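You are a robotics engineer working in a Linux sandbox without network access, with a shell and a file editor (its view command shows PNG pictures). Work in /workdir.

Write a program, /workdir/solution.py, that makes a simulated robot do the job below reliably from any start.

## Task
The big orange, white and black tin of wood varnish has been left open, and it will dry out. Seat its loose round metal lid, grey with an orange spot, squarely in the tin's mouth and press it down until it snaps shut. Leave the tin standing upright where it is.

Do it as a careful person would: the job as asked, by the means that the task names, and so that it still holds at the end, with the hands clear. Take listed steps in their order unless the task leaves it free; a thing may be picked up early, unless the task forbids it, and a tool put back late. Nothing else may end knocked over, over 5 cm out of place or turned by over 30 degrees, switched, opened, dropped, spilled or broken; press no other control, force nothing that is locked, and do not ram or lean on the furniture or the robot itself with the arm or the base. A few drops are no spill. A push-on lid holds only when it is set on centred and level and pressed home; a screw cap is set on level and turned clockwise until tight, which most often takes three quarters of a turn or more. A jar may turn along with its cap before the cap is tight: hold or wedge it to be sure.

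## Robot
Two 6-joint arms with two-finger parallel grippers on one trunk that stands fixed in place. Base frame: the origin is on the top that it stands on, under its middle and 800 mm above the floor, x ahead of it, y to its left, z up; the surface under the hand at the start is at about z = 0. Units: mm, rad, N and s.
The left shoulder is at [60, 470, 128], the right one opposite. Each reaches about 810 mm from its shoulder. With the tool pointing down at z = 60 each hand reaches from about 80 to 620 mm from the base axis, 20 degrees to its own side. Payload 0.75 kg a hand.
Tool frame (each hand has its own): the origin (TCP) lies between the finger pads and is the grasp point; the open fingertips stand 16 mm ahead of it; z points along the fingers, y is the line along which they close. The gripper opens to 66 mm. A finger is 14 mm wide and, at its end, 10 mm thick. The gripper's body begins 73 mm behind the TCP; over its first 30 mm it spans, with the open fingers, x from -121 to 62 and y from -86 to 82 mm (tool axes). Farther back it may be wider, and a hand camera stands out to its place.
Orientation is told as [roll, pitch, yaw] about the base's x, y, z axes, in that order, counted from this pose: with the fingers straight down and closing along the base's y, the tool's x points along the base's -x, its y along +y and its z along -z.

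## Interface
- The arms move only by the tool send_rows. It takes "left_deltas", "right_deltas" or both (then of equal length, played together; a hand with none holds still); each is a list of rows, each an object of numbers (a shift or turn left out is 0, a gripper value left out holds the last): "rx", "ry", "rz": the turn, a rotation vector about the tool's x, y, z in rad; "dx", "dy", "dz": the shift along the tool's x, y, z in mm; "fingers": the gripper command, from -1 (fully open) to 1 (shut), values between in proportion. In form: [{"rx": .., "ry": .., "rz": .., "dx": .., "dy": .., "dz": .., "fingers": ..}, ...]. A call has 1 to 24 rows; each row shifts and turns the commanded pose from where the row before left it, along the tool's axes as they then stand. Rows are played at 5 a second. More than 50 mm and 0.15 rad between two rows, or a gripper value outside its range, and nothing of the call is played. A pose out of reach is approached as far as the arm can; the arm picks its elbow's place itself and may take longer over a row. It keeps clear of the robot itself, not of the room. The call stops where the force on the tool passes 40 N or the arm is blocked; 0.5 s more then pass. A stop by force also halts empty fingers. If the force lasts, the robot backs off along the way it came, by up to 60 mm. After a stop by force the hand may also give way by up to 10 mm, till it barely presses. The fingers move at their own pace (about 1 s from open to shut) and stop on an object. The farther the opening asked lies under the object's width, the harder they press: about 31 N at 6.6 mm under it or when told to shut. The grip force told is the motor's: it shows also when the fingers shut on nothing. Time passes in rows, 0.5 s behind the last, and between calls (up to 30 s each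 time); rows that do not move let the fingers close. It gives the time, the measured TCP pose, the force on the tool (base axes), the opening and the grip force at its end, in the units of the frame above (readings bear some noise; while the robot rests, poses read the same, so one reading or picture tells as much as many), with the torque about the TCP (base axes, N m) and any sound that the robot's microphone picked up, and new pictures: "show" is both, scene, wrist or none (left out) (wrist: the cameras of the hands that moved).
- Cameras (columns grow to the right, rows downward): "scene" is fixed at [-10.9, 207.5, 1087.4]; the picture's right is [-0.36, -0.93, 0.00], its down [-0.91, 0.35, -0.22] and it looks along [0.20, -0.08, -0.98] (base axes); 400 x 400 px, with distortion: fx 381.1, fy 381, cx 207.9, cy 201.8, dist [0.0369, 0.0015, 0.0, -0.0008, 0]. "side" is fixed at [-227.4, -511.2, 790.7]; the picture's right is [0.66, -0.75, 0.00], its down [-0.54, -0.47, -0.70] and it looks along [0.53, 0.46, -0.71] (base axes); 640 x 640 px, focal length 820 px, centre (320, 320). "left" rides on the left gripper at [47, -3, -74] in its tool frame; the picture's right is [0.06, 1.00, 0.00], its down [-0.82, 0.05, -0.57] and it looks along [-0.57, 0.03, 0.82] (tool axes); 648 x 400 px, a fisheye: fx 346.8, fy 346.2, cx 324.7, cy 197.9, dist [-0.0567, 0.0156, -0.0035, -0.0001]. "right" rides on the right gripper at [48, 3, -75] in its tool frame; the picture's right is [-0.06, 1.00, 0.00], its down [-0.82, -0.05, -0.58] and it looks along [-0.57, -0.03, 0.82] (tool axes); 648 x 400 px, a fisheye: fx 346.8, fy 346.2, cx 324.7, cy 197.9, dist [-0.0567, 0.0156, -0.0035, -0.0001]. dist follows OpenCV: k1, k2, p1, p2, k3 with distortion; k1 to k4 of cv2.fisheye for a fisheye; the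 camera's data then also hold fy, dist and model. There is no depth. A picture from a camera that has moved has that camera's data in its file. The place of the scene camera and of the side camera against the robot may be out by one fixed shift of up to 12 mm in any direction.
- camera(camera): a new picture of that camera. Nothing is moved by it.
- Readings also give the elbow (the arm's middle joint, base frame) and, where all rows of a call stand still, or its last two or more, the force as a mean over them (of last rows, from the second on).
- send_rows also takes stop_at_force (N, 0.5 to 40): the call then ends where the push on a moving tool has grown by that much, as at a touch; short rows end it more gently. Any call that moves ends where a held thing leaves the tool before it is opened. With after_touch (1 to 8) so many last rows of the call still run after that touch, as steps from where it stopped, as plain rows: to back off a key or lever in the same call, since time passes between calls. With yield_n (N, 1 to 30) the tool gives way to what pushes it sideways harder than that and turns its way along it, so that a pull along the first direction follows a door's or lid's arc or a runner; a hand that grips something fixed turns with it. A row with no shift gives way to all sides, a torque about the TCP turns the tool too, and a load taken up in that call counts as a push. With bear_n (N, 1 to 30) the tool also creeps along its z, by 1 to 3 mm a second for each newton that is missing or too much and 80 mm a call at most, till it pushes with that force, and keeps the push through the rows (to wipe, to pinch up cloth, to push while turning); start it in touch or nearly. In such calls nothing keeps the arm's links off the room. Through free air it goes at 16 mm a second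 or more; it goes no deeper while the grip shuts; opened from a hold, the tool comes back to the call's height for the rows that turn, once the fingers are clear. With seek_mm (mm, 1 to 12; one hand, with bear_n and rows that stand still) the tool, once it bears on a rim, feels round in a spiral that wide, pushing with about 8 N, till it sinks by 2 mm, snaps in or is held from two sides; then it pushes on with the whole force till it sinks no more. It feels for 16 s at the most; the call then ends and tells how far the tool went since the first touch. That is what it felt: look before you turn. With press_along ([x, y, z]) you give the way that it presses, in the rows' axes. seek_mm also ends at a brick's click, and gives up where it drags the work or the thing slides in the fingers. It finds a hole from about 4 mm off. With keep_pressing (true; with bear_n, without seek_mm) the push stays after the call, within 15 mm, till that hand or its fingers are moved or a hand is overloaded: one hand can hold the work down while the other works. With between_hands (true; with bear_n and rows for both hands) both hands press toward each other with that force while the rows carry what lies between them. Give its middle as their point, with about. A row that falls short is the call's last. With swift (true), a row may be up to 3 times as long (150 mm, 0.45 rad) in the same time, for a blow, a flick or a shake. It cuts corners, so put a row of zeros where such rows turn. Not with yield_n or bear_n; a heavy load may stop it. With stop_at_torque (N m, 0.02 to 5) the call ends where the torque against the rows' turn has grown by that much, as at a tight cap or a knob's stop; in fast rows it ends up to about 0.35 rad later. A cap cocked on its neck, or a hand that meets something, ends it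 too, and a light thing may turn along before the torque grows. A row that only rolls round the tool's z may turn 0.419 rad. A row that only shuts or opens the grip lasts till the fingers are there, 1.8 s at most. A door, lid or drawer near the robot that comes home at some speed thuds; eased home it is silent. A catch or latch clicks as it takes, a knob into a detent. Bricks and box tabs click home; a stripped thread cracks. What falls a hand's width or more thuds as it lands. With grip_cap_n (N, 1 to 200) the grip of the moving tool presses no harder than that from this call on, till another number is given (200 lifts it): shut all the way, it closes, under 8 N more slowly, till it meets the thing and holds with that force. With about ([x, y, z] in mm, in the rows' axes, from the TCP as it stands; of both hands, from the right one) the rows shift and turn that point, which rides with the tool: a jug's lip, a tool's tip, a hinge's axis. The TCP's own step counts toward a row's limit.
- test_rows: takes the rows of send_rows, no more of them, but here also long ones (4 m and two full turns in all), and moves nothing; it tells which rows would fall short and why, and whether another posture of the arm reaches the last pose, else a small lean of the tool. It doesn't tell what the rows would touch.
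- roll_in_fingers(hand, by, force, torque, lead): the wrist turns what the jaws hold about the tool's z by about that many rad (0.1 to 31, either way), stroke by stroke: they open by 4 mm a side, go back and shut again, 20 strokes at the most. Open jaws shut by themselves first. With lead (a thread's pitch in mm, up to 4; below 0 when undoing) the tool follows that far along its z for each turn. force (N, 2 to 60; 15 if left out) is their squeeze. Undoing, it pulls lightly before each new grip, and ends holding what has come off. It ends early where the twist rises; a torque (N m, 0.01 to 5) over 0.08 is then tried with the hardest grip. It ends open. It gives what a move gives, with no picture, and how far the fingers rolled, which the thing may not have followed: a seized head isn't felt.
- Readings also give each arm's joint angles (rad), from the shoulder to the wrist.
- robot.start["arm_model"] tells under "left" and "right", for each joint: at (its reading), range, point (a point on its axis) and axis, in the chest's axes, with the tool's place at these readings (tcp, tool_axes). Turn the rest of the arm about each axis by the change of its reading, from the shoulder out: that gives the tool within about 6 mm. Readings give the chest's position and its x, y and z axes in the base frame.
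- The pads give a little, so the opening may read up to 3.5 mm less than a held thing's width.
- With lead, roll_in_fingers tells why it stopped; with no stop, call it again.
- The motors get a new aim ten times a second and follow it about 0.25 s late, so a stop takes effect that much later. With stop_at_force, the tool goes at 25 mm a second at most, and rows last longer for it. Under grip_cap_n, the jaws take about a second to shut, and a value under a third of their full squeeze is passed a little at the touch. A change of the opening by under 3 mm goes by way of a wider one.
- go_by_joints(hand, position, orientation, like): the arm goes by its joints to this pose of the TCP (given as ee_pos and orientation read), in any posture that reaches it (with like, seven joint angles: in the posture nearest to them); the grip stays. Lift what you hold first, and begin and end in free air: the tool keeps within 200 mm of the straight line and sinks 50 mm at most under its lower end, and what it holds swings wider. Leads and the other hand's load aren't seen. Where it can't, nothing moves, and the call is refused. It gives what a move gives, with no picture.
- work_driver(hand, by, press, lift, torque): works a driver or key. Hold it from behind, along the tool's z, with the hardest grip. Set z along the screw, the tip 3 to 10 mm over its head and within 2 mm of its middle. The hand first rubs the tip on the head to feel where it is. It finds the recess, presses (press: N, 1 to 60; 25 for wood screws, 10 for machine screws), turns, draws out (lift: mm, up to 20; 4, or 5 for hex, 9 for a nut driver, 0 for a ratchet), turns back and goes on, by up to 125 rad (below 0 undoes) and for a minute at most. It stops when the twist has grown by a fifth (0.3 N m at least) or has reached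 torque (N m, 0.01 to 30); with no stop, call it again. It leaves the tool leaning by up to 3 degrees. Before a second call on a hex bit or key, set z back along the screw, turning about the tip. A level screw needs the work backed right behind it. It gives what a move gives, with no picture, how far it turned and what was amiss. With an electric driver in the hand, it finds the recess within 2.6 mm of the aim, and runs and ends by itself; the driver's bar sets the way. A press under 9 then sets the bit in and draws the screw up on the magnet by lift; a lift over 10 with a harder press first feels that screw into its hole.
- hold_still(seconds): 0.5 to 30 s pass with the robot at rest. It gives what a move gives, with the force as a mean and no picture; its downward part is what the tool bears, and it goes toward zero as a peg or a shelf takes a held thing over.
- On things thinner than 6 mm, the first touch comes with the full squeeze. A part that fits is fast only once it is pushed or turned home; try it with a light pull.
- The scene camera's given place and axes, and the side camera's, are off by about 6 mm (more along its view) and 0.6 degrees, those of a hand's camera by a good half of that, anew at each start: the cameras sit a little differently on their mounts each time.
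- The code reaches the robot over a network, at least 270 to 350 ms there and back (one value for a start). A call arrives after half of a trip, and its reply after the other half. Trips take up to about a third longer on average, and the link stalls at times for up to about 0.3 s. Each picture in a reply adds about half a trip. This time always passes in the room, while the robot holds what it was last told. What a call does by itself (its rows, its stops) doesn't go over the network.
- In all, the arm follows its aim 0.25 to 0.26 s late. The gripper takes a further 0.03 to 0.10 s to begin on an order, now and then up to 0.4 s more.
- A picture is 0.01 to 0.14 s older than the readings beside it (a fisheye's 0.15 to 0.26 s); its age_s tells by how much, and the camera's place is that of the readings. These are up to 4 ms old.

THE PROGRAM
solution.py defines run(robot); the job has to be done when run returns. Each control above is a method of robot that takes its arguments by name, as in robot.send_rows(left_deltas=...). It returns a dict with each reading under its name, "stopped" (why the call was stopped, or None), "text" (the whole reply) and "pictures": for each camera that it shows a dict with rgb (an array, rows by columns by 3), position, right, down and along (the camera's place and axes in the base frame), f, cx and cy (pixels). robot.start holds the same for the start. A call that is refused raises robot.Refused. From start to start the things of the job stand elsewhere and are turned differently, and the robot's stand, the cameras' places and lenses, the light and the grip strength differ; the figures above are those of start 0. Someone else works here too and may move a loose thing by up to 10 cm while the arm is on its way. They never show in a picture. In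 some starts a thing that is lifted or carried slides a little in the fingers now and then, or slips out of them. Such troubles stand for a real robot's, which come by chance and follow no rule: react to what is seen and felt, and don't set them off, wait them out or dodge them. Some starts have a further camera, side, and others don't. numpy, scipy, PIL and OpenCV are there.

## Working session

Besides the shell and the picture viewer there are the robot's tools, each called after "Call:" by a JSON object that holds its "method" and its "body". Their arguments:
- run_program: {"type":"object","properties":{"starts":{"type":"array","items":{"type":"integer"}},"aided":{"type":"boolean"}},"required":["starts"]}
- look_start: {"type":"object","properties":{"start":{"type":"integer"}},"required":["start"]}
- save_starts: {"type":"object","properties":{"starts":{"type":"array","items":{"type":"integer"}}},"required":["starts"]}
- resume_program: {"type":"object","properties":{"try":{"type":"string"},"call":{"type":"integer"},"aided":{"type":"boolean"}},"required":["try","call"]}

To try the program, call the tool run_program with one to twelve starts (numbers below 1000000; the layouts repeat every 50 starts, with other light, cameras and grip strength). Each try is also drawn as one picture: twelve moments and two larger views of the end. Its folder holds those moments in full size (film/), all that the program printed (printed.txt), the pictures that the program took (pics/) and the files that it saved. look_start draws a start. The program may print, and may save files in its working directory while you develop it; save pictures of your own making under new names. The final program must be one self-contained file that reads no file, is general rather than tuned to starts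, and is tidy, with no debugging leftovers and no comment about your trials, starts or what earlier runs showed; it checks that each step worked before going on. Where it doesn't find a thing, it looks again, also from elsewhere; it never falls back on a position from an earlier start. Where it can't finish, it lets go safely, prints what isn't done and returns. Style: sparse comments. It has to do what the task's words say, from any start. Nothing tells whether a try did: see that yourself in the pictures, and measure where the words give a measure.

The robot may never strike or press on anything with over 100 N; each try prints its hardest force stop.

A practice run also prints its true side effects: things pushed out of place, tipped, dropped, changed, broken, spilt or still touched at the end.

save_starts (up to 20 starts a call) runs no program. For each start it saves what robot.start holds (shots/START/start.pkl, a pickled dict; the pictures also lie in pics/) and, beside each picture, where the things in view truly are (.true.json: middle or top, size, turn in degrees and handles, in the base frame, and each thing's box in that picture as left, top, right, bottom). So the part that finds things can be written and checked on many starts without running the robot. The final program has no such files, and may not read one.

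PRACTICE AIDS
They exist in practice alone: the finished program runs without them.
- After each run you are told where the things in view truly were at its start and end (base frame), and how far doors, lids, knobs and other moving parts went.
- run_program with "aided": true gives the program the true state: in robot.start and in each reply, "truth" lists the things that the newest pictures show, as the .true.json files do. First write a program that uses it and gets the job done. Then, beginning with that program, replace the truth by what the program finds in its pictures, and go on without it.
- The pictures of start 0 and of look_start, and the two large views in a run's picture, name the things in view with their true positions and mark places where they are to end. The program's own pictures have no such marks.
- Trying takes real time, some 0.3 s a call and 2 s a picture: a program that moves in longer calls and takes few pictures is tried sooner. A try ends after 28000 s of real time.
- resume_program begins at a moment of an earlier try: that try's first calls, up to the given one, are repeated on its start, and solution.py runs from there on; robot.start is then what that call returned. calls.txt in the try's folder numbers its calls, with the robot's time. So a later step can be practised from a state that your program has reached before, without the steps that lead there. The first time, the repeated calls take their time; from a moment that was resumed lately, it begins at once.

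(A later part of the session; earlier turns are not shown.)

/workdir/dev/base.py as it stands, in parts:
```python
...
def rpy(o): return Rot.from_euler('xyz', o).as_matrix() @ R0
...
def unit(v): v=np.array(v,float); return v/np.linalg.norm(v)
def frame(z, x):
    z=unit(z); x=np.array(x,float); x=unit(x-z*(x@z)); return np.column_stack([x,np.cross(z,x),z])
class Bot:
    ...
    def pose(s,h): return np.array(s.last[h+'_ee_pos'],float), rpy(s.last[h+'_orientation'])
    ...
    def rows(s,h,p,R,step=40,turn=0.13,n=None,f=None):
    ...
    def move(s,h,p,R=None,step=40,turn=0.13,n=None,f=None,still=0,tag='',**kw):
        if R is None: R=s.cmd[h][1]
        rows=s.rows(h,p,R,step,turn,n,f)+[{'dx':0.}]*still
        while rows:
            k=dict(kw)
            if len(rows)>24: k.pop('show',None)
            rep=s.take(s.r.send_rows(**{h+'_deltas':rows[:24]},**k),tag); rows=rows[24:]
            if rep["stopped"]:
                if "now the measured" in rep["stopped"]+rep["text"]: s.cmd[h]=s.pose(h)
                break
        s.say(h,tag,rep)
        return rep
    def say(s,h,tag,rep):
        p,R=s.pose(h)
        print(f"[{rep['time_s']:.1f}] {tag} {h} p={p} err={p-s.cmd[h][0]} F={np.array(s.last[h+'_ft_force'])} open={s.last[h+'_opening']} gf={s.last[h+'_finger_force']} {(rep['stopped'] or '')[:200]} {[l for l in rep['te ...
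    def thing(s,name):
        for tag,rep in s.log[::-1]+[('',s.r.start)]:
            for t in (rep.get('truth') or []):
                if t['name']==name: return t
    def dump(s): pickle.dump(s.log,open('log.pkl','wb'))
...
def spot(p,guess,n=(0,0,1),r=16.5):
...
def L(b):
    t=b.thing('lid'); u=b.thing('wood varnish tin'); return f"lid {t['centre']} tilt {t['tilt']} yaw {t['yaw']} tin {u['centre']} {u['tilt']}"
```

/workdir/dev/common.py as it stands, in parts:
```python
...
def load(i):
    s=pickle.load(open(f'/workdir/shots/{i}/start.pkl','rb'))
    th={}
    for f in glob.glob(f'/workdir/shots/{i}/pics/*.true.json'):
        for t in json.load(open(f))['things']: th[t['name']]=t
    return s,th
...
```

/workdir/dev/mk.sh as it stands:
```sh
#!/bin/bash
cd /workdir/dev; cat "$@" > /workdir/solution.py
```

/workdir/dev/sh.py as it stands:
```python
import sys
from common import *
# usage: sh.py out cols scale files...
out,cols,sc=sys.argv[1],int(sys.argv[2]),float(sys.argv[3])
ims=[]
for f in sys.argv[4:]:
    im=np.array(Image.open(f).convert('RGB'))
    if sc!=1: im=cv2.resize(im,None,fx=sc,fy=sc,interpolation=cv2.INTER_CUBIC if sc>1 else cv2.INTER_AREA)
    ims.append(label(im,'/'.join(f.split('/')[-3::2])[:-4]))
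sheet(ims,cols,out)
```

Call:
{"method": "run_program", "body": {"starts": [6], "aided": true}}

```text
start 6: the program ran to its end; ended at 40 s after 23 calls; force stops 0; side effects: none; picture: runs/006_start6/film.png
truly, at the start (base frame, mm): wood varnish tin middle [158.0, -78.0, 59.0], turned 62.0 degrees; model table middle [310.0, 375.0, 51.0], turned 172.0 degrees; plywood offcut middle [410.0, 545.0, 5.0], turned -145.0 degrees; model stool middle [480.0, 340.0, 38.0], turned -168.0 degrees; paint mixing cup middle [260.0, 485.0, 23.0], turned -180.0 degrees; plywood offcut middle [385.0, 600.0, 5.0], turned 160.0 degrees; beeswax block middle [275.0, 590.0, 11.0], turned -85.0 degrees; battery charger middle [520.0, 600.0, 14.0], turned -90.0 degrees; blue art brush middle [430.0, 255.0, 5.0], turned -3.0 degrees; lid middle [200.0, -105.0, 119.0], turned 180.0 degrees; rinsing glass middle [265.0, 255.0, 46.0], turned 180.0 degrees; sanding block middle [425.0, 710.0, 15.0], turned -176.0 degrees; charging lead middle [602.0, 360.0, 2.0]; sponge middle [275.0, 705.0, 16.0]; red art brush middle [425.0, 215.0, 5.0], turned 3.0 degrees; battery charger cord middle [574.0, 692.0, 11.0]
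truly, at the end (base frame, mm): wood varnish tin middle [158.0, -78.0, 59.0], turned 62.0 degrees; lid middle [159.0, -79.0, 119.0], turned 179.0 degrees; model table middle [310.0, 375.0, 51.0], turned 172.0 degrees; plywood offcut middle [410.0, 545.0, 5.0], turned -145.0 degrees; model stool middle [480.0, 340.0, 38.0], turned -168.0 degrees; paint mixing cup middle [260.0, 485.0, 23.0], turned -180.0 degrees; plywood offcut middle [385.0, 600.0, 5.0], turned 160.0 degrees; beeswax block middle [275.0, 590.0, 11.0], turned -85.0 degrees; battery charger middle [520.0, 600.0, 14.0], turned -90.0 degrees; blue art brush middle [430.0, 255.0, 5.0], turned -3.0 degrees; lid of the green paint middle [270.0, 145.0, 45.0], turned 180.0 degrees; rinsing glass middle [265.0, 255.0, 46.0], turned 180.0 degrees; sanding block middle [425.0, 710.0, 15.0], turned -176.0 degrees; charging lead middle [602.0, 360.0, 2.0]; pot of green paint middle [270.0, 145.0, 24.0], turned 180.0 degrees; sponge middle [275.0, 705.0, 16.0]
truly, parts that move: teach arm fore link turns from 0 (shut) to 100 (open) degrees: 0 at the start, 0 to 0 on the way, 0 at the end
66.1 gf=0.1  []
[25.3]  right p=[ 211.  -116.1  156.6] err=[ -0.5  -2.3 -13.4] F=[ 0.1  1.  -7.8] open=66.1 gf=0.1  []
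[26.5]  right p=[167.9 -87.9 169.6] err=[ 1.8 -3.2 -0.4] F=[ -3.5 -13.4  -4.7] open=66.1 gf=0.1  []
lid [159.0, -79.0, 119.0] tilt 0 yaw 179.0 tin [158.0, -78.0, 59.0] 0
[28.7]  right p=[168.1 -84.9 153.3] err=[ 2.  -0.2  3.3] F=[-0.4  1.8  5.8] open=0.0 gf=22.3  []
[31.2] press 5 right p=[167.9 -84.5 136. ] err=[1.8 0.2 6. ] F=[-2.  -7.  -3.3] open=0.0 gf=22.6 stopped in row 7 (right hand): the force on the tool changed by as much as was asked; the commanded pose now lies on the row's line, as far along as the tool got []
lid [159.0, -79.0, 119.0] tilt 0 yaw 179.0 tin [158.0, -78.0, 59.0] 0
[33.0] press 10 right p=[167.7 -85.5 136.3] err=[ 1.6 -0.8 26.3] F=[-2.2 -8.1 -3.5] open=0.0 gf=23.2 stopped in row 4 (right hand): the force on the tool changed by as much as was asked; the commanded pose now lies on the row's line, as far along as the tool got []
lid [159.0, -79.0, 119.0] tilt 0 yaw 179.0 tin [158.0, -78.0, 59.0] 0
[35.3] press 20 right p=[167.5 -86.5 137.4] err=[ 1.4 -1.8 47.4] F=[ -2.5 -13.1  -4.2] open=0.0 gf=22.8 stopped in row 6 (right hand): the force on the tool changed by as much as was asked; the commanded pose now lies on the row's line, as far along as the tool got []
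lid [159.0, -79.0, 119.0] tilt 0 yaw 179.0 tin [158.0, -78.0, 59.0] 0
[37.7] press 30 right p=[167.7 -84.8 135.5] err=[ 1.6 -0.1 65.5] F=[ 0.5 -1.3 27.5] open=0.0 gf=22.4  []
lid [159.0, -79.0, 119.0] tilt 0 yaw 179.0 tin [158.0, -78.0, 59.0] 0
time_s: 37.7
left_ee_pos: [395.4, 469.2, 203.7]
left_orientation: [0.003, 0.009, -0.003]
left_ft_force: [0.6, -0.7, -0.2]
left_torque: [-0.02, 0.02, -0.04]
left_opening: 66.1
left_finger_force: 0.1
left_joint angles: [0.005, -0.07, 0.0, 1.735, -0.003, 1.487, 0.0]
left_elbow: [95.5, 471.8, 432.6]
right_ee_pos: [167.7, -84.8, 135.5]
right_orientation: [0.023, -0.003, -0.571]
right_ft_force: [0.5, -1.3, 27.5]
right_torque: [-0.58, 0.03, -0.01]
right_opening: 0.0
right_finger_force: 22.4
right_joint angles: [1.302, 0.161, 0.0, 1.679, -0.009, 1.283, 1.874]
right_elbow: [89.3, -365.4, 413.0]
right joints allow a turn about the tool's z of: [1.047, -4.887]
chest position: [-0.0, -0.1, 127.9]
chest axes: [[1.0, 0.0, 0.0001], [0.0, 1.0, 0.0], [-0.0001, 0.0, 1.0]]
[39.2]  right p=[167.6 -83.8 212.1] err=[ 1.5  0.9 32.1] F=[ 0.5  1.1 -6.6] open=0.0 gf=23.0  []
lid [159.0, -79.0, 119.0] tilt 0 yaw 179.0 tin [158.0, -78.0, 59.0] 0
```

```bash
cd /workdir; head -32 runs/006_start6/printed.txt | cut -c1-150; ls runs/006_start6/pics | grep right.png | tr '\n' ' '; python3 dev/sh.py dev/v.png 2 1 $(ls runs/006_start6/pics/*right.png | sed -n '3p;8p;13p;14p;18p;19p')
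```

```text
[2.2]  right p=[ 199.1 -108.6  220.4] err=[-0.9 -3.6  0.4] F=[ -4.  -12.2  -4.7] open=66.1 gf=0.1  []
[3.8]  right p=[191.9 -97.9 163.1] err=[0.3 1.7 3.1] F=[0.9 1.5 6.3] open=66.1 gf=0.1  []
spot [ 208.1 -111.7  118.4] [ 8.1 -6.7 -2.6]
[5.4]  right p=[ 261.3 -145.5  152.2] err=[-1.5  1.3 -7.8] F=[ 7.1 12.7  1.5] open=66.1 gf=0.1  []
[6.8]  right p=[ 262.9 -146.4  126.1] err=[0.1 0.4 3.7] F=[1.3 2.3 5.2] open=66.1 gf=0.1  []
lid [200.0, -105.0, 119.0] tilt 0 yaw 180.0 tin [158.0, -78.0, 59.0] 0
[9.2] push 90 right p=[ 242.9 -134.9  123.4] err=[ 1.1 -1.6  1. ] F=[-2.3 -4.8  0.1] open=66.1 gf=0.1  []
lid [199.0, -103.0, 119.0] tilt 0 yaw 178.0 tin [158.0, -78.0, 59.0] 0
[11.0] push 80 right p=[ 233.7 -129.7  122.5] err=[ 0.3 -1.8  0.1] F=[ -3.9 -10.   -0.7] open=66.1 gf=0.1  []
lid [190.0, -98.0, 119.0] tilt 0 yaw 178.0 tin [158.0, -78.0, 59.0] 0
[12.8] push 70 right p=[ 225.7 -125.   121.4] err=[ 0.7 -2.5 -1. ] F=[-3.4 -9.8 -2.6] open=66.1 gf=0.1  []
lid [182.0, -93.0, 119.0] tilt 0 yaw 179.0 tin [158.0, -78.0, 59.0] 0
[14.6] push 60 right p=[ 217.6 -119.6  121.1] err=[ 1.1 -2.5 -1.3] F=[ -4.7 -11.6  -2.2] open=66.1 gf=0.1  []
lid [174.0, -88.0, 119.0] tilt 0 yaw 179.0 tin [158.0, -78.0, 59.0] 0
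[16.0] push 55 right p=[ 213.8 -116.9  121.5] err=[ 1.5 -2.5 -0.9] F=[ -3.3 -12.6  -2.7] open=66.1 gf=0.1  []
lid [170.0, -85.0, 119.0] tilt 0 yaw 179.0 tin [158.0, -78.0, 59.0] 0
[17.4] push 51 right p=[ 210.7 -114.7  122. ] err=[ 1.7 -2.5 -0.4] F=[ -4.9 -12.8  -3.3] open=66.1 gf=0.2  []
lid [167.0, -83.0, 119.0] tilt 0 yaw 180.0 tin [158.0, -78.0, 59.0] 0
[18.7] push 48 right p=[ 208.2 -113.2  121.6] err=[ 1.7 -2.6 -0.8] F=[ -4.3 -12.8  -2.8] open=66.1 gf=0.0  []
lid [164.0, -81.0, 119.0] tilt 0 yaw 180.0 tin [158.0, -78.0, 59.0] 0
[20.1] push 45 right p=[ 205.7 -111.7  122.1] err=[ 1.8 -2.7 -0.3] F=[ -4.  -11.7  -3.9] open=66.1 gf=0.2  []
lid [162.0, -80.0, 119.0] tilt 0 yaw 180.0 tin [158.0, -78.0, 59.0] 0
[21.5] push 42 right p=[ 203.9 -110.5  122.2] err=[ 2.5 -3.2 -0.2] F=[ -2.4 -11.4  -2.6] open=66.1 gf=0.1  []
lid [160.0, -79.0, 119.0] tilt 0 yaw 180.0 tin [158.0, -78.0, 59.0] 0
[22.9] push 39 right p=[ 203.2 -110.3  122.1] err=[ 4.3 -4.6 -0.3] F=[ -0.9 -15.4  -2.9] open=66.1 gf=0.1  []
lid [159.0, -79.0, 119.0] tilt 0 yaw 179.0 tin [158.0, -78.0, 59.0] 0
[24.1]  right p=[ 211.  -113.2  122.1] err=[-0.5  0.6 -0.3] F=[1.5 4.5 3.5] open=66.1 gf=0.1  []
[25.3]  right p=[ 211.  -116.1  156.6] err=[ -0.5  -2.3 -13.4] F=[ 0.1  1.  -7.8] open=66.1 gf=0.1  []
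[26.5]  right p=[167.9 -87.9 169.6] err=[ 1.8 -3.2 -0.4] F=[ -3.5 -13.4  -4.7] open=66.1 gf=0.1  []
lid [159.0, -79.0, 119.0] tilt 0 yaw 179.0 tin [158.0, -78.0, 59.0] 0
[28.7]  right p=[168.1 -84.9 153.3] err=[ 2.  -0.2  3.3] F=[-0.4  1.8  5.8] open=0.0 gf=22.3  []
[31.2] press 5 right p=[167.9 -84.5 136. ] err=[1.8 0.2 6. ] F=[-2.  -7.  -3.3] open=0.0 gf=22.6 stopped in row 7 (right hand): the force on the tool 
000_right.png 002_right.png 005_right.png 006_right.png 007_right.png 009_right.png 010_right.png 011_right.png 012_right.png 014_right.png 015_right.png 016_right.png 017_right.png 021_right.png 024_right.png 025_right.png 026_right.png 028_right.png 029_right.png 
```

View /workdir/dev/v.png

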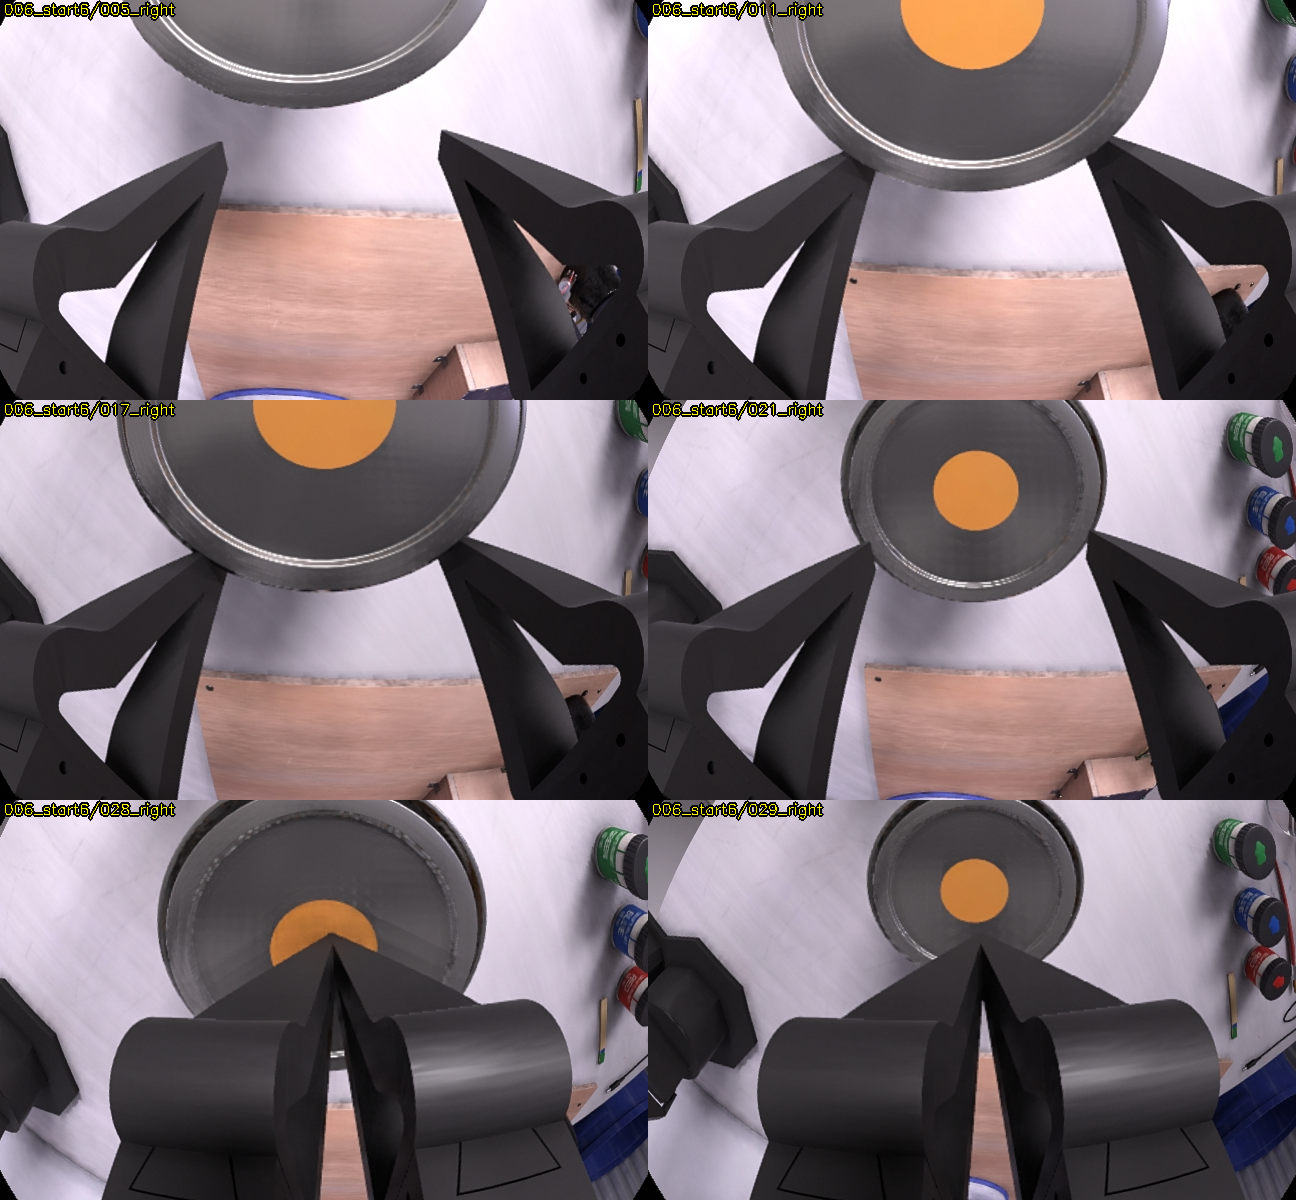

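```bash
cd /workdir; tail -8 runs/006_start6/calls.txt; python3 - <<'E'
import re
s=open('dev/base.py').read()
s=s.replace('''                if "now the measured" in rep["stopped"]+rep["text"]: s.cmd[h]=s.pose(h)
''','''                if "now the measured" in rep["stopped"]+rep["text"]: s.cmd[h]=s.pose(h)
                else:
                    a=unit(np.array(p,float)-p0); s.cmd[h]=(p0+a*((s.pose(h)[0]-p0)@a),R)
''').replace("        rows=s.rows(h,p,R,step,turn,n,f)+","        p0=s.cmd[h][0]\n        rows=s.rows(h,p,R,step,turn,n,f)+").replace("(rep['stopped'] or '')[:200]","(rep['stopped'] or '')[:90]")
open('dev/base.py','w').write(s)
E
cat > dev/e4.py <<'E'
def run(robot):
    b=Bot(robot); h='right'
    p,R=b.pose(h)
    b.move(h,b.cmd[h][0]-[0,0,25],step=3,stop_at_force=10,tag='touch')
    for k in range(10):
        rep=b.move(h,b.cmd[h][0]-[0,0,3],step=1.5,still=2,tag='more'); print(L(b))
        if rep['stopped']: print(rep['stopped']); break
    b.move(h,[*p[:2],180],show='both'); print(L(b))
    b.dump()
E
dev/mk.sh base.py e4.py
```

```text
16 25.3 s send_rows
17 26.5 s send_rows
18 28.7 s send_rows
19 31.2 s send_rows
20 33.0 s send_rows
21 35.3 s send_rows
22 37.7 s send_rows
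23 39.2 s send_rows
```

Call:
{"method": "resume_program", "body": {"try": "006_start6", "call": 18, "aided": true}}

```text
start 6: the program ran to its end; ended at 48 s after 12 calls; force stops 1, the hardest at 42 N; side effects: none; picture: runs/007_start6/film.png
truly, at the start (base frame, mm): wood varnish tin middle [158.0, -78.0, 59.0], turned 62.0 degrees; model table middle [310.0, 375.0, 51.0], turned 172.0 degrees; plywood offcut middle [410.0, 545.0, 5.0], turned -145.0 degrees; model stool middle [480.0, 340.0, 38.0], turned -168.0 degrees; paint mixing cup middle [260.0, 485.0, 23.0], turned -180.0 degrees; plywood offcut middle [385.0, 600.0, 5.0], turned 160.0 degrees; beeswax block middle [275.0, 590.0, 11.0], turned -85.0 degrees; battery charger middle [520.0, 600.0, 14.0], turned -90.0 degrees; blue art brush middle [430.0, 255.0, 5.0], turned -3.0 degrees; lid middle [200.0, -105.0, 119.0], turned 180.0 degrees; rinsing glass middle [265.0, 255.0, 46.0], turned 180.0 degrees; sanding block middle [425.0, 710.0, 15.0], turned -176.0 degrees; charging lead middle [602.0, 360.0, 2.0]; sponge middle [275.0, 705.0, 16.0]; red art brush middle [425.0, 215.0, 5.0], turned 3.0 degrees; battery charger cord middle [574.0, 692.0, 11.0]
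truly, at the end (base frame, mm): wood varnish tin middle [158.0, -78.0, 59.0], turned 62.0 degrees; lid middle [158.0, -78.0, 119.0], turned 180.0 degrees; model table middle [310.0, 375.0, 51.0], turned 172.0 degrees; plywood offcut middle [410.0, 545.0, 5.0], turned -145.0 degrees; model stool middle [480.0, 340.0, 38.0], turned -168.0 degrees; paint mixing cup middle [260.0, 485.0, 23.0], turned -180.0 degrees; plywood offcut middle [385.0, 600.0, 5.0], turned 160.0 degrees; beeswax block middle [275.0, 590.0, 11.0], turned -85.0 degrees; battery charger middle [520.0, 600.0, 14.0], turned -90.0 degrees; lid of the green paint middle [270.0, 145.0, 45.0], turned 180.0 degrees; pot of green paint middle [270.0, 145.0, 24.0], turned 180.0 degrees; blue art brush middle [430.0, 255.0, 5.0], turned -3.0 degrees; rinsing glass middle [265.0, 255.0, 46.0], turned 180.0 degrees; sanding block middle [425.0, 710.0, 15.0], turned -176.0 degrees; charging lead middle [602.0, 360.0, 2.0]; lid of the blue paint middle [350.0, 145.0, 45.0], turned 180.0 degrees
truly, parts that move: teach arm fore link turns from 0 (shut) to 100 (open) degrees: 0 at the start, 0 to 0 on the way, 0 at the end
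[30.2] touch right p=[166.8 -83.1 136.4] err=[-1.3  1.1  0. ] F=[-1.1 -2.9 -0.2] open=0.0 gf=22.7 stopped in row 9 (right hand): the force on the tool changed by as much as was asked; the  []
[31.8] more right p=[166.4 -83.8 136.4] err=[-1.7  0.4  3. ] F=[0.1 1.4 5.4] open=0.0 gf=22.5  []
lid [158.0, -78.0, 119.0] tilt 0 yaw 179.0 tin [158.0, -78.0, 59.0] 0
[33.5] more right p=[166.4 -83.7 136.2] err=[-1.7  0.5  5.8] F=[ 1.4  4.3 11.1] open=0.0 gf=22.9  []
lid [158.0, -78.0, 119.0] tilt 0 yaw 179.0 tin [158.0, -78.0, 59.0] 0
[35.1] more right p=[166.6 -83.7 136.1] err=[-1.5  0.5  8.7] F=[ 2.5  5.  16. ] open=0.0 gf=23.0  []
lid [158.0, -78.0, 119.0] tilt 0 yaw 179.0 tin [158.0, -78.0, 59.0] 0
[36.7] more right p=[166.7 -83.6 136.1] err=[-1.4  0.6 11.7] F=[ 0.9  3.2 19.3] open=0.0 gf=22.8  []
lid [158.0, -78.0, 119.0] tilt 0 yaw 179.0 tin [158.0, -78.0, 59.0] 0
[38.3] more right p=[166.8 -83.4 136. ] err=[-1.3  0.8 14.6] F=[ 1.3  2.8 21. ] open=0.0 gf=23.3  []
lid [158.0, -78.0, 119.0] tilt 0 yaw 179.0 tin [158.0, -78.0, 59.0] 0
[39.9] more right p=[166.9 -83.3 136. ] err=[-1.2  0.9 17.6] F=[-1.   2.  25.8] open=0.0 gf=22.7  []
lid [158.0, -78.0, 119.0] tilt 0 yaw 179.0 tin [158.0, -78.0, 59.0] 0
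[41.6] more right p=[167.2 -83.2 136.2] err=[-0.9  1.  20.8] F=[-1.1 -2.6 28. ] open=0.0 gf=22.1  []
lid [158.0, -78.0, 119.0] tilt 0 yaw 179.0 tin [158.0, -78.0, 59.0] 0
[43.2] more right p=[167.4 -82.8 136.2] err=[-0.7  1.4 23.8] F=[-0.6 -2.5 31.5] open=0.0 gf=23.6  []
lid [158.0, -77.0, 119.0] tilt 0 yaw 179.0 tin [158.0, -78.0, 59.0] 0
[44.8] more right p=[167.8 -82.4 136.1] err=[-0.3  1.8 26.7] F=[-1.1 -1.6 38.6] open=0.0 gf=22.7  []
lid [158.0, -77.0, 119.0] tilt 0 yaw 180.0 tin [158.0, -77.0, 59.0] 0
[46.3] more right p=[168.2 -81.8 136.9] err=[0. 0. 0.] F=[0.6 0.2 0.9] open=0.3 gf=0.6 stopped in row 4 (right hand): the force on the tool passed its limit at 42 N (the reading []
lid [158.0, -78.0, 119.0] tilt 0 yaw 180.0 tin [158.0, -78.0, 59.0] 0
stopped in row 4 (right hand): the force on the tool passed its limit at 42 N (the readings are from after the stop); the commanded pose is now the measured one
[47.5]  right p=[167.7 -84.4 167.3] err=[ -0.4  -0.2 -12.7] F=[-0.5  0.  -8.2] open=0.0 gf=0.0  []
lid [158.0, -78.0, 119.0] tilt 0 yaw 180.0 tin [158.0, -78.0, 59.0] 0
```

```bash
cd /workdir; python3 - <<'E'
import pickle
for r in ['006_start6','007_start6']:
    log=pickle.load(open(f'runs/{r}/log.pkl','rb'))
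    base=set(log[0][1].keys())
    for i,(tag,rep) in enumerate(log):
        ex={k:v for k,v in rep.items() if k not in base and k not in ('pictures','truth')}
        if ex: print(r,i,tag,rep['time_s'],ex)
    print(base)
print([t for t in log[-1][1]['truth'] if t['name'] in('lid','wood varnish tin')])
E
```

```text
006_start6 1  3.8 {'left_mean force': [4.65, 0.52, 3.73], 'right_mean force': [1.45, 1.41, 4.97]}
006_start6 3  6.8 {'left_mean force': [3.37, 0.86, 2.54], 'right_mean force': [0.55, 2.97, 4.79]}
006_start6 18 press 5 31.2 {'stopped in row 7 (right hand)': "the force on the tool changed by as much as was asked; the commanded pose now lies on the row's line, as far along as the tool got"}
006_start6 19 press 10 33.0 {'heard': 'snap', 'stopped in row 4 (right hand)': "the force on the tool changed by as much as was asked; the commanded pose now lies on the row's line, as far along as the tool got"}
006_start6 20 press 20 35.3 {'stopped in row 6 (right hand)': "the force on the tool changed by as much as was asked; the commanded pose now lies on the row's line, as far along as the tool got"}
{'right_joint angles', 'left_ee_pos', 'right_finger_force', 'right_orientation', "right joints allow a turn about the tool's z of", 'left_finger_force', 'chest axes', 'time_s', 'left_elbow', 'left_joint angles', 'chest position', 'right_opening', 'right_ee_pos', 'left_torque', 'truth', 'left_orientation', 'right_elbow', 'right_ft_force', 'left_ft_force', 'right_torque', 'left_opening', 'pictures', 'text', 'stopped'}
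007_start6 1 more 31.8 {'left_mean force': [0.97, 0.42, 0.13], 'right_mean force': [-0.11, 1.08, 3.83]}
007_start6 2 more 33.5 {'left_mean force': [0.56, 0.01, -0.23], 'right_mean force': [1.25, 4.51, 10.87]}
007_start6 3 more 35.1 {'left_mean force': [0.69, 0.13, 0.4], 'right_mean force': [1.12, 4.84, 16.25]}
007_start6 4 more 36.7 {'left_mean force': [0.76, 0.19, -0.13], 'right_mean force': [1.01, 3.78, 18.85]}
007_start6 5 more 38.3 {'left_mean force': [0.54, -0.02, 0.47], 'right_mean force': [0.47, 2.16, 21.86]}
007_start6 6 more 39.9 {'left_mean force': [0.3, 0.28, -0.13], 'right_mean force': [-0.23, 1.94, 25.64]}
007_start6 7 more 41.6 {'left_mean force': [0.7, 0.1, 0.15], 'right_mean force': [-0.72, -3.0, 27.85]}
007_start6 8 more 43.2 {'left_mean force': [0.65, 0.18, -0.17], 'right_mean force': [-0.43, -2.58, 32.69]}
007_start6 9 more 44.8 {'left_mean force': [0.62, 0.41, -0.14], 'right_mean force': [-0.74, -0.47, 37.08]}
007_start6 10 more 46.3 {'left_mean force': [0.54, 0.29, -0.78], 'right_mean force': [-1.0, -1.8, 39.66], 'stops so far': '1, the hardest at 42 N', 'stopped in row 4 (right hand)': 'the force on the tool passed its limit at 42 N (the readings are from after the stop); the commanded pose is now the measured one'}
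007_start6 11  47.5 {'stops so far': '1, the hardest at 42 N'}
{'right_joint angles', 'left_ee_pos', 'right_finger_force', 'right_orientation', "right joints allow a turn about the tool's z of", 'left_finger_force', 'chest axes', 'time_s', 'left_elbow', 'left_joint angles', 'chest position', 'heard', 'right_opening', 'right_ee_pos', 'left_torque', 'truth', 'left_orientation', 'right_elbow', 'right_ft_force', 'left_ft_force', 'right_torque', 'left_opening', 'stopped in row 9 (right hand)', 'pictures', 'text', 'stopped'}
[{'name': 'wood varnish tin', 'centre': [158.0, -78.0, 59.0], 'size': [106.0, 106.0, 117.0], 'yaw': 62.0, 'tilt': 0, 'foot_top_z': [0.0, 117.0]}, {'name': 'lid', 'centre': [158.0, -78.0, 119.0], 'size': [105.0, 105.0, 4.0], 'yaw': 180.0, 'tilt': 0, 'foot_top_z': [118.0, 121.0]}]
```

```bash
cd /workdir
python3 - <<'E'
s=open('dev/base.py').read()
i=s.index("{[l for l in rep"); j=s.index('")',i)
s=s[:i]+"{rep.get('heard','')}"+s[j:]
s+='''
def servo(b,h,p,R=None,tol=0.8,n=4,gain=0.8,tag='',**kw):
    p=np.array(p,float)
    for k in range(n):
        e=p-b.pose(h)[0]
        if np.linalg.norm(e)<tol: break
        b.quiet=True; b.move(h,b.cmd[h][0]+e*gain,R,**kw); b.quiet=False
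    b.say(h,tag,b.last)
def park(b):
    p,R=b.pose('left')
    if p[1]<400:
        b.move('left',[p[0],p[1],300]); b.move('left',[330,470,300],rpy([0,0,0]))
'''
s=s.replace("        p,R=s.pose(h)\n        print","        if getattr(s,'quiet',0): return\n        p,R=s.pose(h)\n        print")
open('dev/base.py','w').write(s)
E
cat > dev/e5.py <<'E'
def run(robot):
    b=Bot(robot); h='right'; park(b)
    tin=np.array(b.thing('wood varnish tin')['centre'])
    b.move(h,[tin[0]+100,tin[1]-50,260],rpy([0,0,0]),show='wrist')
    c=np.array(b.thing('lid')['centre'])+[0,0,2]
    u=tin-c; u[2]=0; D=np.linalg.norm(u); u/=D; Z=np.array([0,0,1.])
    al=np.radians(20); w=40
    z=u*np.sin(al)-Z*np.cos(al); n=u*np.cos(al)+Z*np.sin(al)
    R=frame(z,np.cross(n,z)); sg=1
    tip=np.array([0,-sg*w/2,16])
    a=c-u*64
    b.move(h,a+Z*120-R@tip,R,f=1-2*w/66)
    rep=b.move(h,a+Z*50-R@tip,R,show='wrist',still=2)
    s=spot(rep['pictures'][h],c); print('spot',s,s-c)
    off=s-c; a=a+off
    b.move(h,a+Z*15-R@tip,R); servo(b,h,a+Z*12-R@tip)
    b.move(h,b.cmd[h][0]-Z*30,step=2,stop_at_force=5,show='wrist',tag='touch'); print(L(b))
    p0=b.pose(h)[0]; print('tip',p0+b.pose(h)[1]@tip-off)
    gap=D-105+12
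    for k in list(np.arange(8,gap,8))+[gap+3,gap+6,gap+9]:
        b.move(h,p0+u*k,step=4,show='wrist',tag=f'push {k:.0f}'); print(L(b), b.pose(h)[0]+b.pose(h)[1]@tip-off)
    p0=b.cmd[h][0]
    for t in np.radians([3,6,9,12,16,20,25,30,35,40]):
        b.move(h,p0+u*(105*(1-np.cos(t))+t*10)+Z*105*np.sin(t),step=4,show='wrist',tag=f'arc {np.degrees(t):.0f}'); print(L(b), b.pose(h)[0]+b.pose(h)[1]@tip-off)
    b.dump()
E
dev/mk.sh base.py e5.py
```

```text
(no output)
```

Call:
{"method": "run_program", "body": {"starts": [7], "aided": true}}

```text
start 7: the program ran to its end; ended at 38 s after 26 calls; force stops 2, the hardest at 60 N; side effects: none; picture: runs/008_start7/film.png
truly, at the start (base frame, mm): wood varnish tin middle [118.0, -207.0, 59.0], turned -39.0 degrees; sanding block middle [425.0, 510.0, 15.0], turned -176.0 degrees; plywood offcut middle [385.0, 400.0, 5.0], turned 160.0 degrees; sponge middle [275.0, 505.0, 16.0]; plywood offcut middle [410.0, 345.0, 5.0], turned -145.0 degrees; battery charger middle [520.0, 400.0, 14.0], turned -90.0 degrees; beeswax block middle [275.0, 390.0, 11.0], turned -85.0 degrees; battery charger plug middle [628.0, 515.0, 78.0], turned -90.0 degrees; battery charger cord middle [574.0, 492.0, 11.0]; paint mixing cup middle [260.0, 285.0, 23.0], turned -180.0 degrees; model table middle [310.0, 175.0, 51.0], turned 172.0 degrees; lid middle [200.0, -305.0, 2.0], turned 180.0 degrees; teach arm upper link middle [563.0, -242.0, 127.0], turned to -0.0 degrees (shut 0.0, open 60.0); model stool middle [480.0, 140.0, 38.0], turned -168.0 degrees; teach arm fore link middle [554.0, -267.0, 90.0], turned to 0.0 degrees (shut 0.0, open 100.0); lid of the green paint middle [270.0, -55.0, 45.0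], turned 180.0 degrees
truly, at the end (base frame, mm): wood varnish tin middle [112.0, -202.0, 59.0], turned -41.0 degrees; lid middle [179.0, -281.0, 2.0], turned -177.0 degrees; sanding block middle [425.0, 510.0, 15.0], turned -176.0 degrees; plywood offcut middle [385.0, 400.0, 5.0], turned 160.0 degrees; sponge middle [275.0, 505.0, 16.0]; plywood offcut middle [410.0, 345.0, 5.0], turned -145.0 degrees; battery charger middle [520.0, 400.0, 14.0], turned -90.0 degrees; lid of the green paint middle [270.0, -55.0, 45.0], turned 180.0 degrees; beeswax block middle [275.0, 390.0, 11.0], turned -85.0 degrees; pot of green paint middle [270.0, -55.0, 24.0], turned 180.0 degrees; battery charger plug middle [628.0, 515.0, 78.0], turned -90.0 degrees; battery charger cord middle [574.0, 492.0, 11.0]; lid of the blue paint middle [350.0, -55.0, 45.0], turned 180.0 degrees; pot of blue paint middle [350.0, -55.0, 24.0], turned 180.0 degrees; paint mixing cup middle [260.0, 285.0, 23.0], turned -180.0 degrees; lid of the red paint middle [430.0, -55.0, 45.0], turned 180.0 degrees
truly, parts that move: teach arm upper link turns from 0 (shut) to 60 (open) degrees: -0 at the start, -0 to -0 on the way, -0 at the end; teach arm fore link turns from 0 (shut) to 100 (open) degrees: 0 at the start, 0 to 0 on the way, 0 at the end
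=1.3  
lid [185.0, -285.0, 2.0] tilt 0 yaw -179.0 tin [117.0, -206.0, 59.0] 0 [ 227.1 -326.6   22.3]
[21.9] push 41 right p=[ 217.7 -303.1   24.1] err=[ 6.3 -2.2  0.2] F=[14.8 -2.   4.8] open=36.5 gf=2.0  
lid [183.0, -283.0, 2.0] tilt 0 yaw -178.0 tin [115.0, -204.0, 59.0] 0 [ 225.8 -324.2   22.5]
[23.1] push 44 right p=[ 215.7 -299.9   24.1] err=[ 6.2 -1.3  0.2] F=[15.2 -0.1  6. ] open=36.5 gf=2.2  
lid [180.0, -281.0, 2.0] tilt 0 yaw -177.0 tin [113.0, -202.0, 59.0] 0 [ 223.8 -321.    22.5]
[24.6] arc 3 right p=[ 211.9 -299.7   25.8] err=[ 2.8 -1.6 -3.6] F=[ 9.2  4.3 -7.9] open=35.6 gf=0.5  
lid [179.0, -281.0, 2.0] tilt 0 yaw -177.0 tin [112.0, -202.0, 59.0] 0 [ 219.6 -320.9   24.1]
[26.0] arc 6 right p=[ 208.4 -299.5   30.2] err=[-0.1 -2.1 -4.7] F=[ 3.6  1.9 -9.8] open=35.7 gf=0.1  
lid [179.0, -281.0, 2.0] tilt 0 yaw -177.0 tin [112.0, -202.0, 59.0] 0 [ 215.9 -320.8   28.5]
[27.4] arc 9 right p=[ 205.9 -300.1   35. ] err=[-1.8 -3.7 -5.3] F=[ -0.8  -0.7 -11.6] open=35.7 gf=0.0  
lid [179.0, -281.0, 2.0] tilt 0 yaw -177.0 tin [112.0, -202.0, 59.0] 0 [ 213.3 -321.4   33.3]
[28.8] arc 12 right p=[ 205.1 -298.6   39.7] err=[-1.6 -3.3 -6. ] F=[  0.3  -0.2 -11.4] open=35.7 gf=0.1  
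lid [179.0, -281.0, 2.0] tilt 0 yaw -177.0 tin [112.0, -202.0, 59.0] 0 [ 212.5 -320.    38. ]
[30.2] arc 16 right p=[ 203.3 -297.1   47.3] err=[-1.8 -3.7 -5.5] F=[  1.   -0.4 -10.7] open=35.7 gf=0.0  
lid [179.0, -281.0, 2.0] tilt 0 yaw -177.0 tin [112.0, -202.0, 59.0] 0 [ 210.7 -318.4   45.6]
[31.7] arc 20 right p=[ 202.1 -295.2   53.3] err=[-1.1 -4.1 -6.5] F=[  0.7   0.5 -10.6] open=35.7 gf=0.1  
lid [179.0, -281.0, 2.0] tilt 0 yaw -177.0 tin [112.0, -202.0, 59.0] 0 [ 209.5 -316.5   51.6]
[33.3] arc 25 right p=[ 199.8 -290.8   62.8] err=[-0.6 -3.1 -5.5] F=[  1.1   0.2 -11.4] open=35.7 gf=0.0  
lid [179.0, -281.0, 2.0] tilt 0 yaw -177.0 tin [112.0, -202.0, 59.0] 0 [ 207.3 -312.2   61.1]
[34.9] arc 30 right p=[ 196.5 -286.8   70. ] err=[-0.6 -3.  -6.4] F=[  2.   -0.1 -10.9] open=35.7 gf=0.0  
lid [179.0, -281.0, 2.0] tilt 0 yaw -177.0 tin [112.0, -202.0, 59.0] 0 [ 204.  -308.2   68.3]
[36.5] arc 35 right p=[ 193.7 -282.7   78.2] err=[ 0.3 -3.3 -5.9] F=[  1.2  -0.4 -10.9] open=35.7 gf=0.0  
lid [179.0, -281.0, 2.0] tilt 0 yaw -177.0 tin [112.0, -202.0, 59.0] 0 [ 201.1 -304.1   76.5]
[38.1] arc 40 right p=[ 188.7 -277.9   85.2] err=[-0.6 -3.5 -6.2] F=[  1.4  -0.3 -10.3] open=35.7 gf=0.1  
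lid [179.0, -281.0, 2.0] tilt 0 yaw -177.0 tin [112.0, -202.0, 59.0] 0 [ 196.2 -299.3   83.5]
```

```bash
cd /workdir; head -20 runs/008_start7/printed.txt | cut -c1-220; python3 -c "
import pickle
for t,r in pickle.load(open('runs/008_start7/log.pkl','rb')):
    if r['stopped']: print(r['stopped'])"
```

```text
[1.5]  right p=[ 220.4 -255.3  256.2] err=[ 2.4  1.7 -3.8] F=[7.5 9.8 7.6] open=65.8 gf=0.0  
[3.8]  right p=[ 232.6 -343.4  150.7] err=[0.1 0.5 4.8] F=[-0.1 -0.1  6.2] open=40.0 gf=0.1  
[5.5]  right p=[ 233.7 -343.6   79.1] err=[1.2 0.3 3.2] F=[ 0.9 -1.1  6.6] open=40.0 gf=0.1  
spot [ 201.2 -294.   -16.1] [  1.2  11.  -20.1]
[6.9]  right p=[ 235.8 -331.7   26.4] err=[2.1 1.1 5.6] F=[ 2.6 -1.2  7.1] open=40.0 gf=0.1  
[11.9]  right p=[ 236.4 -331.6   24.2] err=[0. 0. 0.] F=[-3.7  0.1  9.9] open=38.2 gf=0.0 stopped in row 1 (right hand): the force on the tool passed its limit at 47 N (the reading 
[13.4] touch right p=[ 237.6 -332.2   23.9] err=[ 1.2 -0.6  0. ] F=[-3.6 -1.9  0.6] open=35.0 gf=0.1 stopped in row 3 (right hand): the force on the tool changed by as much as was asked; the  
lid [200.0, -305.0, 2.0] tilt 0 yaw 180.0 tin [118.0, -207.0, 59.0] 0
tip [ 245.5 -353.2   22.2]
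[14.8] push 8 right p=[ 237.3 -331.    24. ] err=[ 4.8 -4.9  0.1] F=[ 5.2 -8.   3.2] open=37.0 gf=2.3  
lid [200.0, -305.0, 2.0] tilt 0 yaw 180.0 tin [118.0, -207.0, 59.0] 0 [ 245.2 -352.2   22.4]
[16.2] push 16 right p=[ 231.1 -320.2   24.2] err=[ 3.8 -0.3  0.3] F=[9.6 1.1 2. ] open=35.4 gf=0.3  
lid [196.0, -298.0, 2.0] tilt 0 yaw -180.0 tin [118.0, -207.0, 59.0] 0 [ 238.9 -341.3   22.5]
[17.9] push 24 right p=[ 227.6 -315.4   23.8] err=[ 5.4 -1.6 -0.1] F=[13.9 -0.9  6.1] open=35.7 gf=1.1  
lid [193.0, -294.0, 2.0] tilt 0 yaw -180.0 tin [118.0, -207.0, 59.0] 0 [ 235.4 -336.5   22.1]
[19.3] push 32 right p=[ 221.5 -309.    23.8] err=[ 4.4 -1.3 -0.1] F=[14.2  2.1  4. ] open=35.8 gf=1.0  
lid [187.0, -287.0, 2.0] tilt 0 yaw 180.0 tin [118.0, -207.0, 59.0] 0 [ 229.4 -330.1   22.1]
[20.7] push 38 right p=[ 219.1 -305.4   23.9] err=[ 5.7 -2.2  0. ] F=[13.4 -2.1  5.8] open=36.5 gf=1.3  
lid [185.0, -285.0, 2.0] tilt 0 yaw -179.0 tin [117.0, -206.0, 59.0] 0 [ 227.1 -326.6   22.3]
[21.9] push 41 right p=[ 217.7 -303.1   24.1] err=[ 6.3 -2.2  0.2] F=[14.8 -2.   4.8] open=36.5 gf=2.0  
stopped in row 1 (right hand): the force on the tool passed its limit at 60 N (the readings are from after the stop); the commanded pose is now the measured one
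stopped in row 1 (right hand): the force on the tool passed its limit at 47 N (the readings are from after the stop); the commanded pose is now the measured one
stopped in row 3 (right hand): the force on the tool changed by as much as was asked; the commanded pose now lies on the row's line, as far along as the tool got
```

View /workdir/runs/008_start7/film.png

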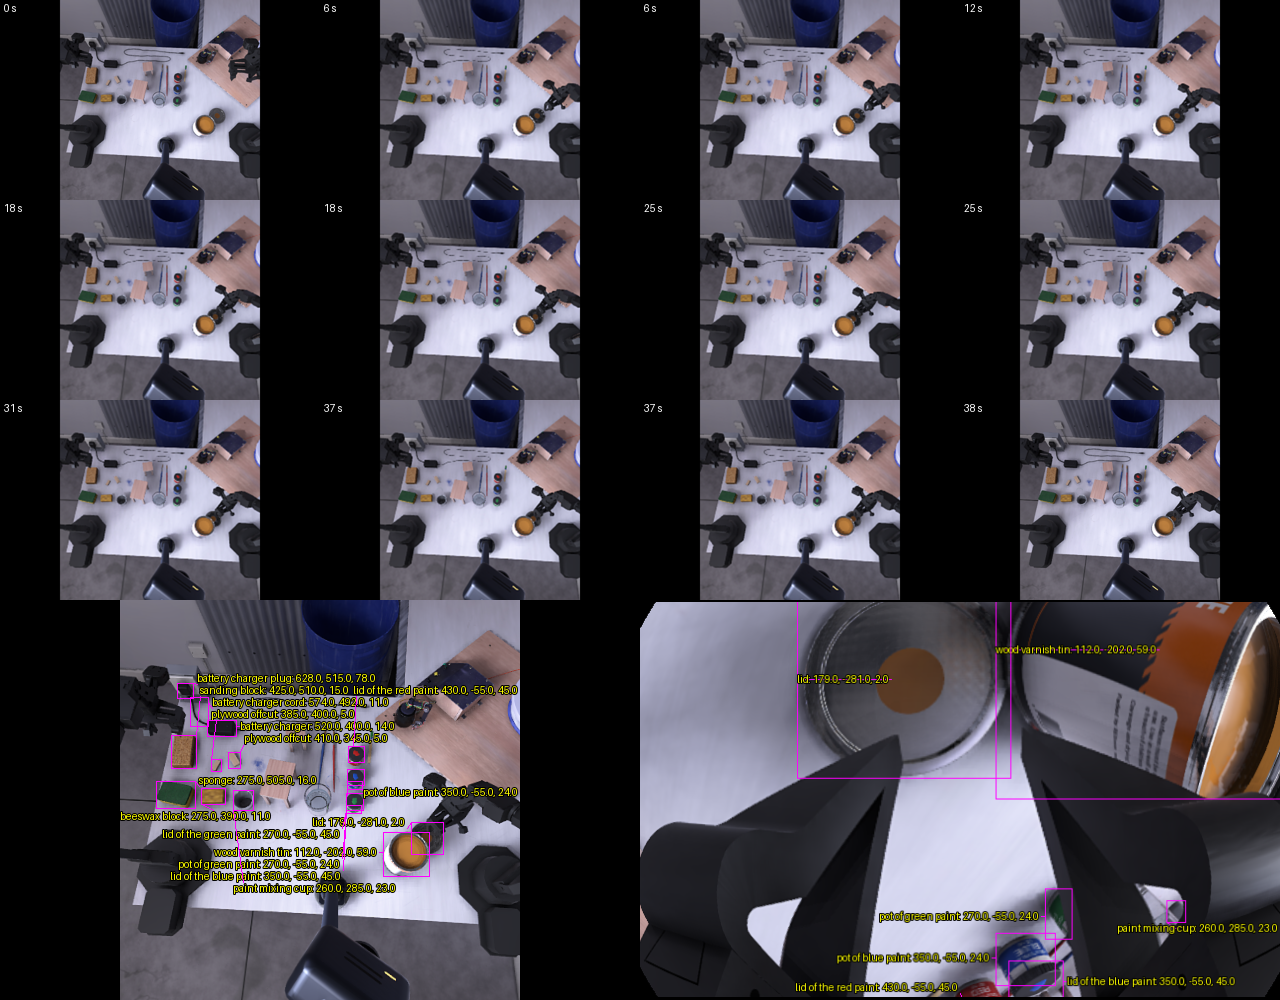

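```bash
cd /workdir; python3 dev/sh.py dev/v.png 2 1 $(ls runs/008_start7/pics/*right.png | sed -n '3p;4p;11p;12p;13p;14p')
```

```text
(no output)
```

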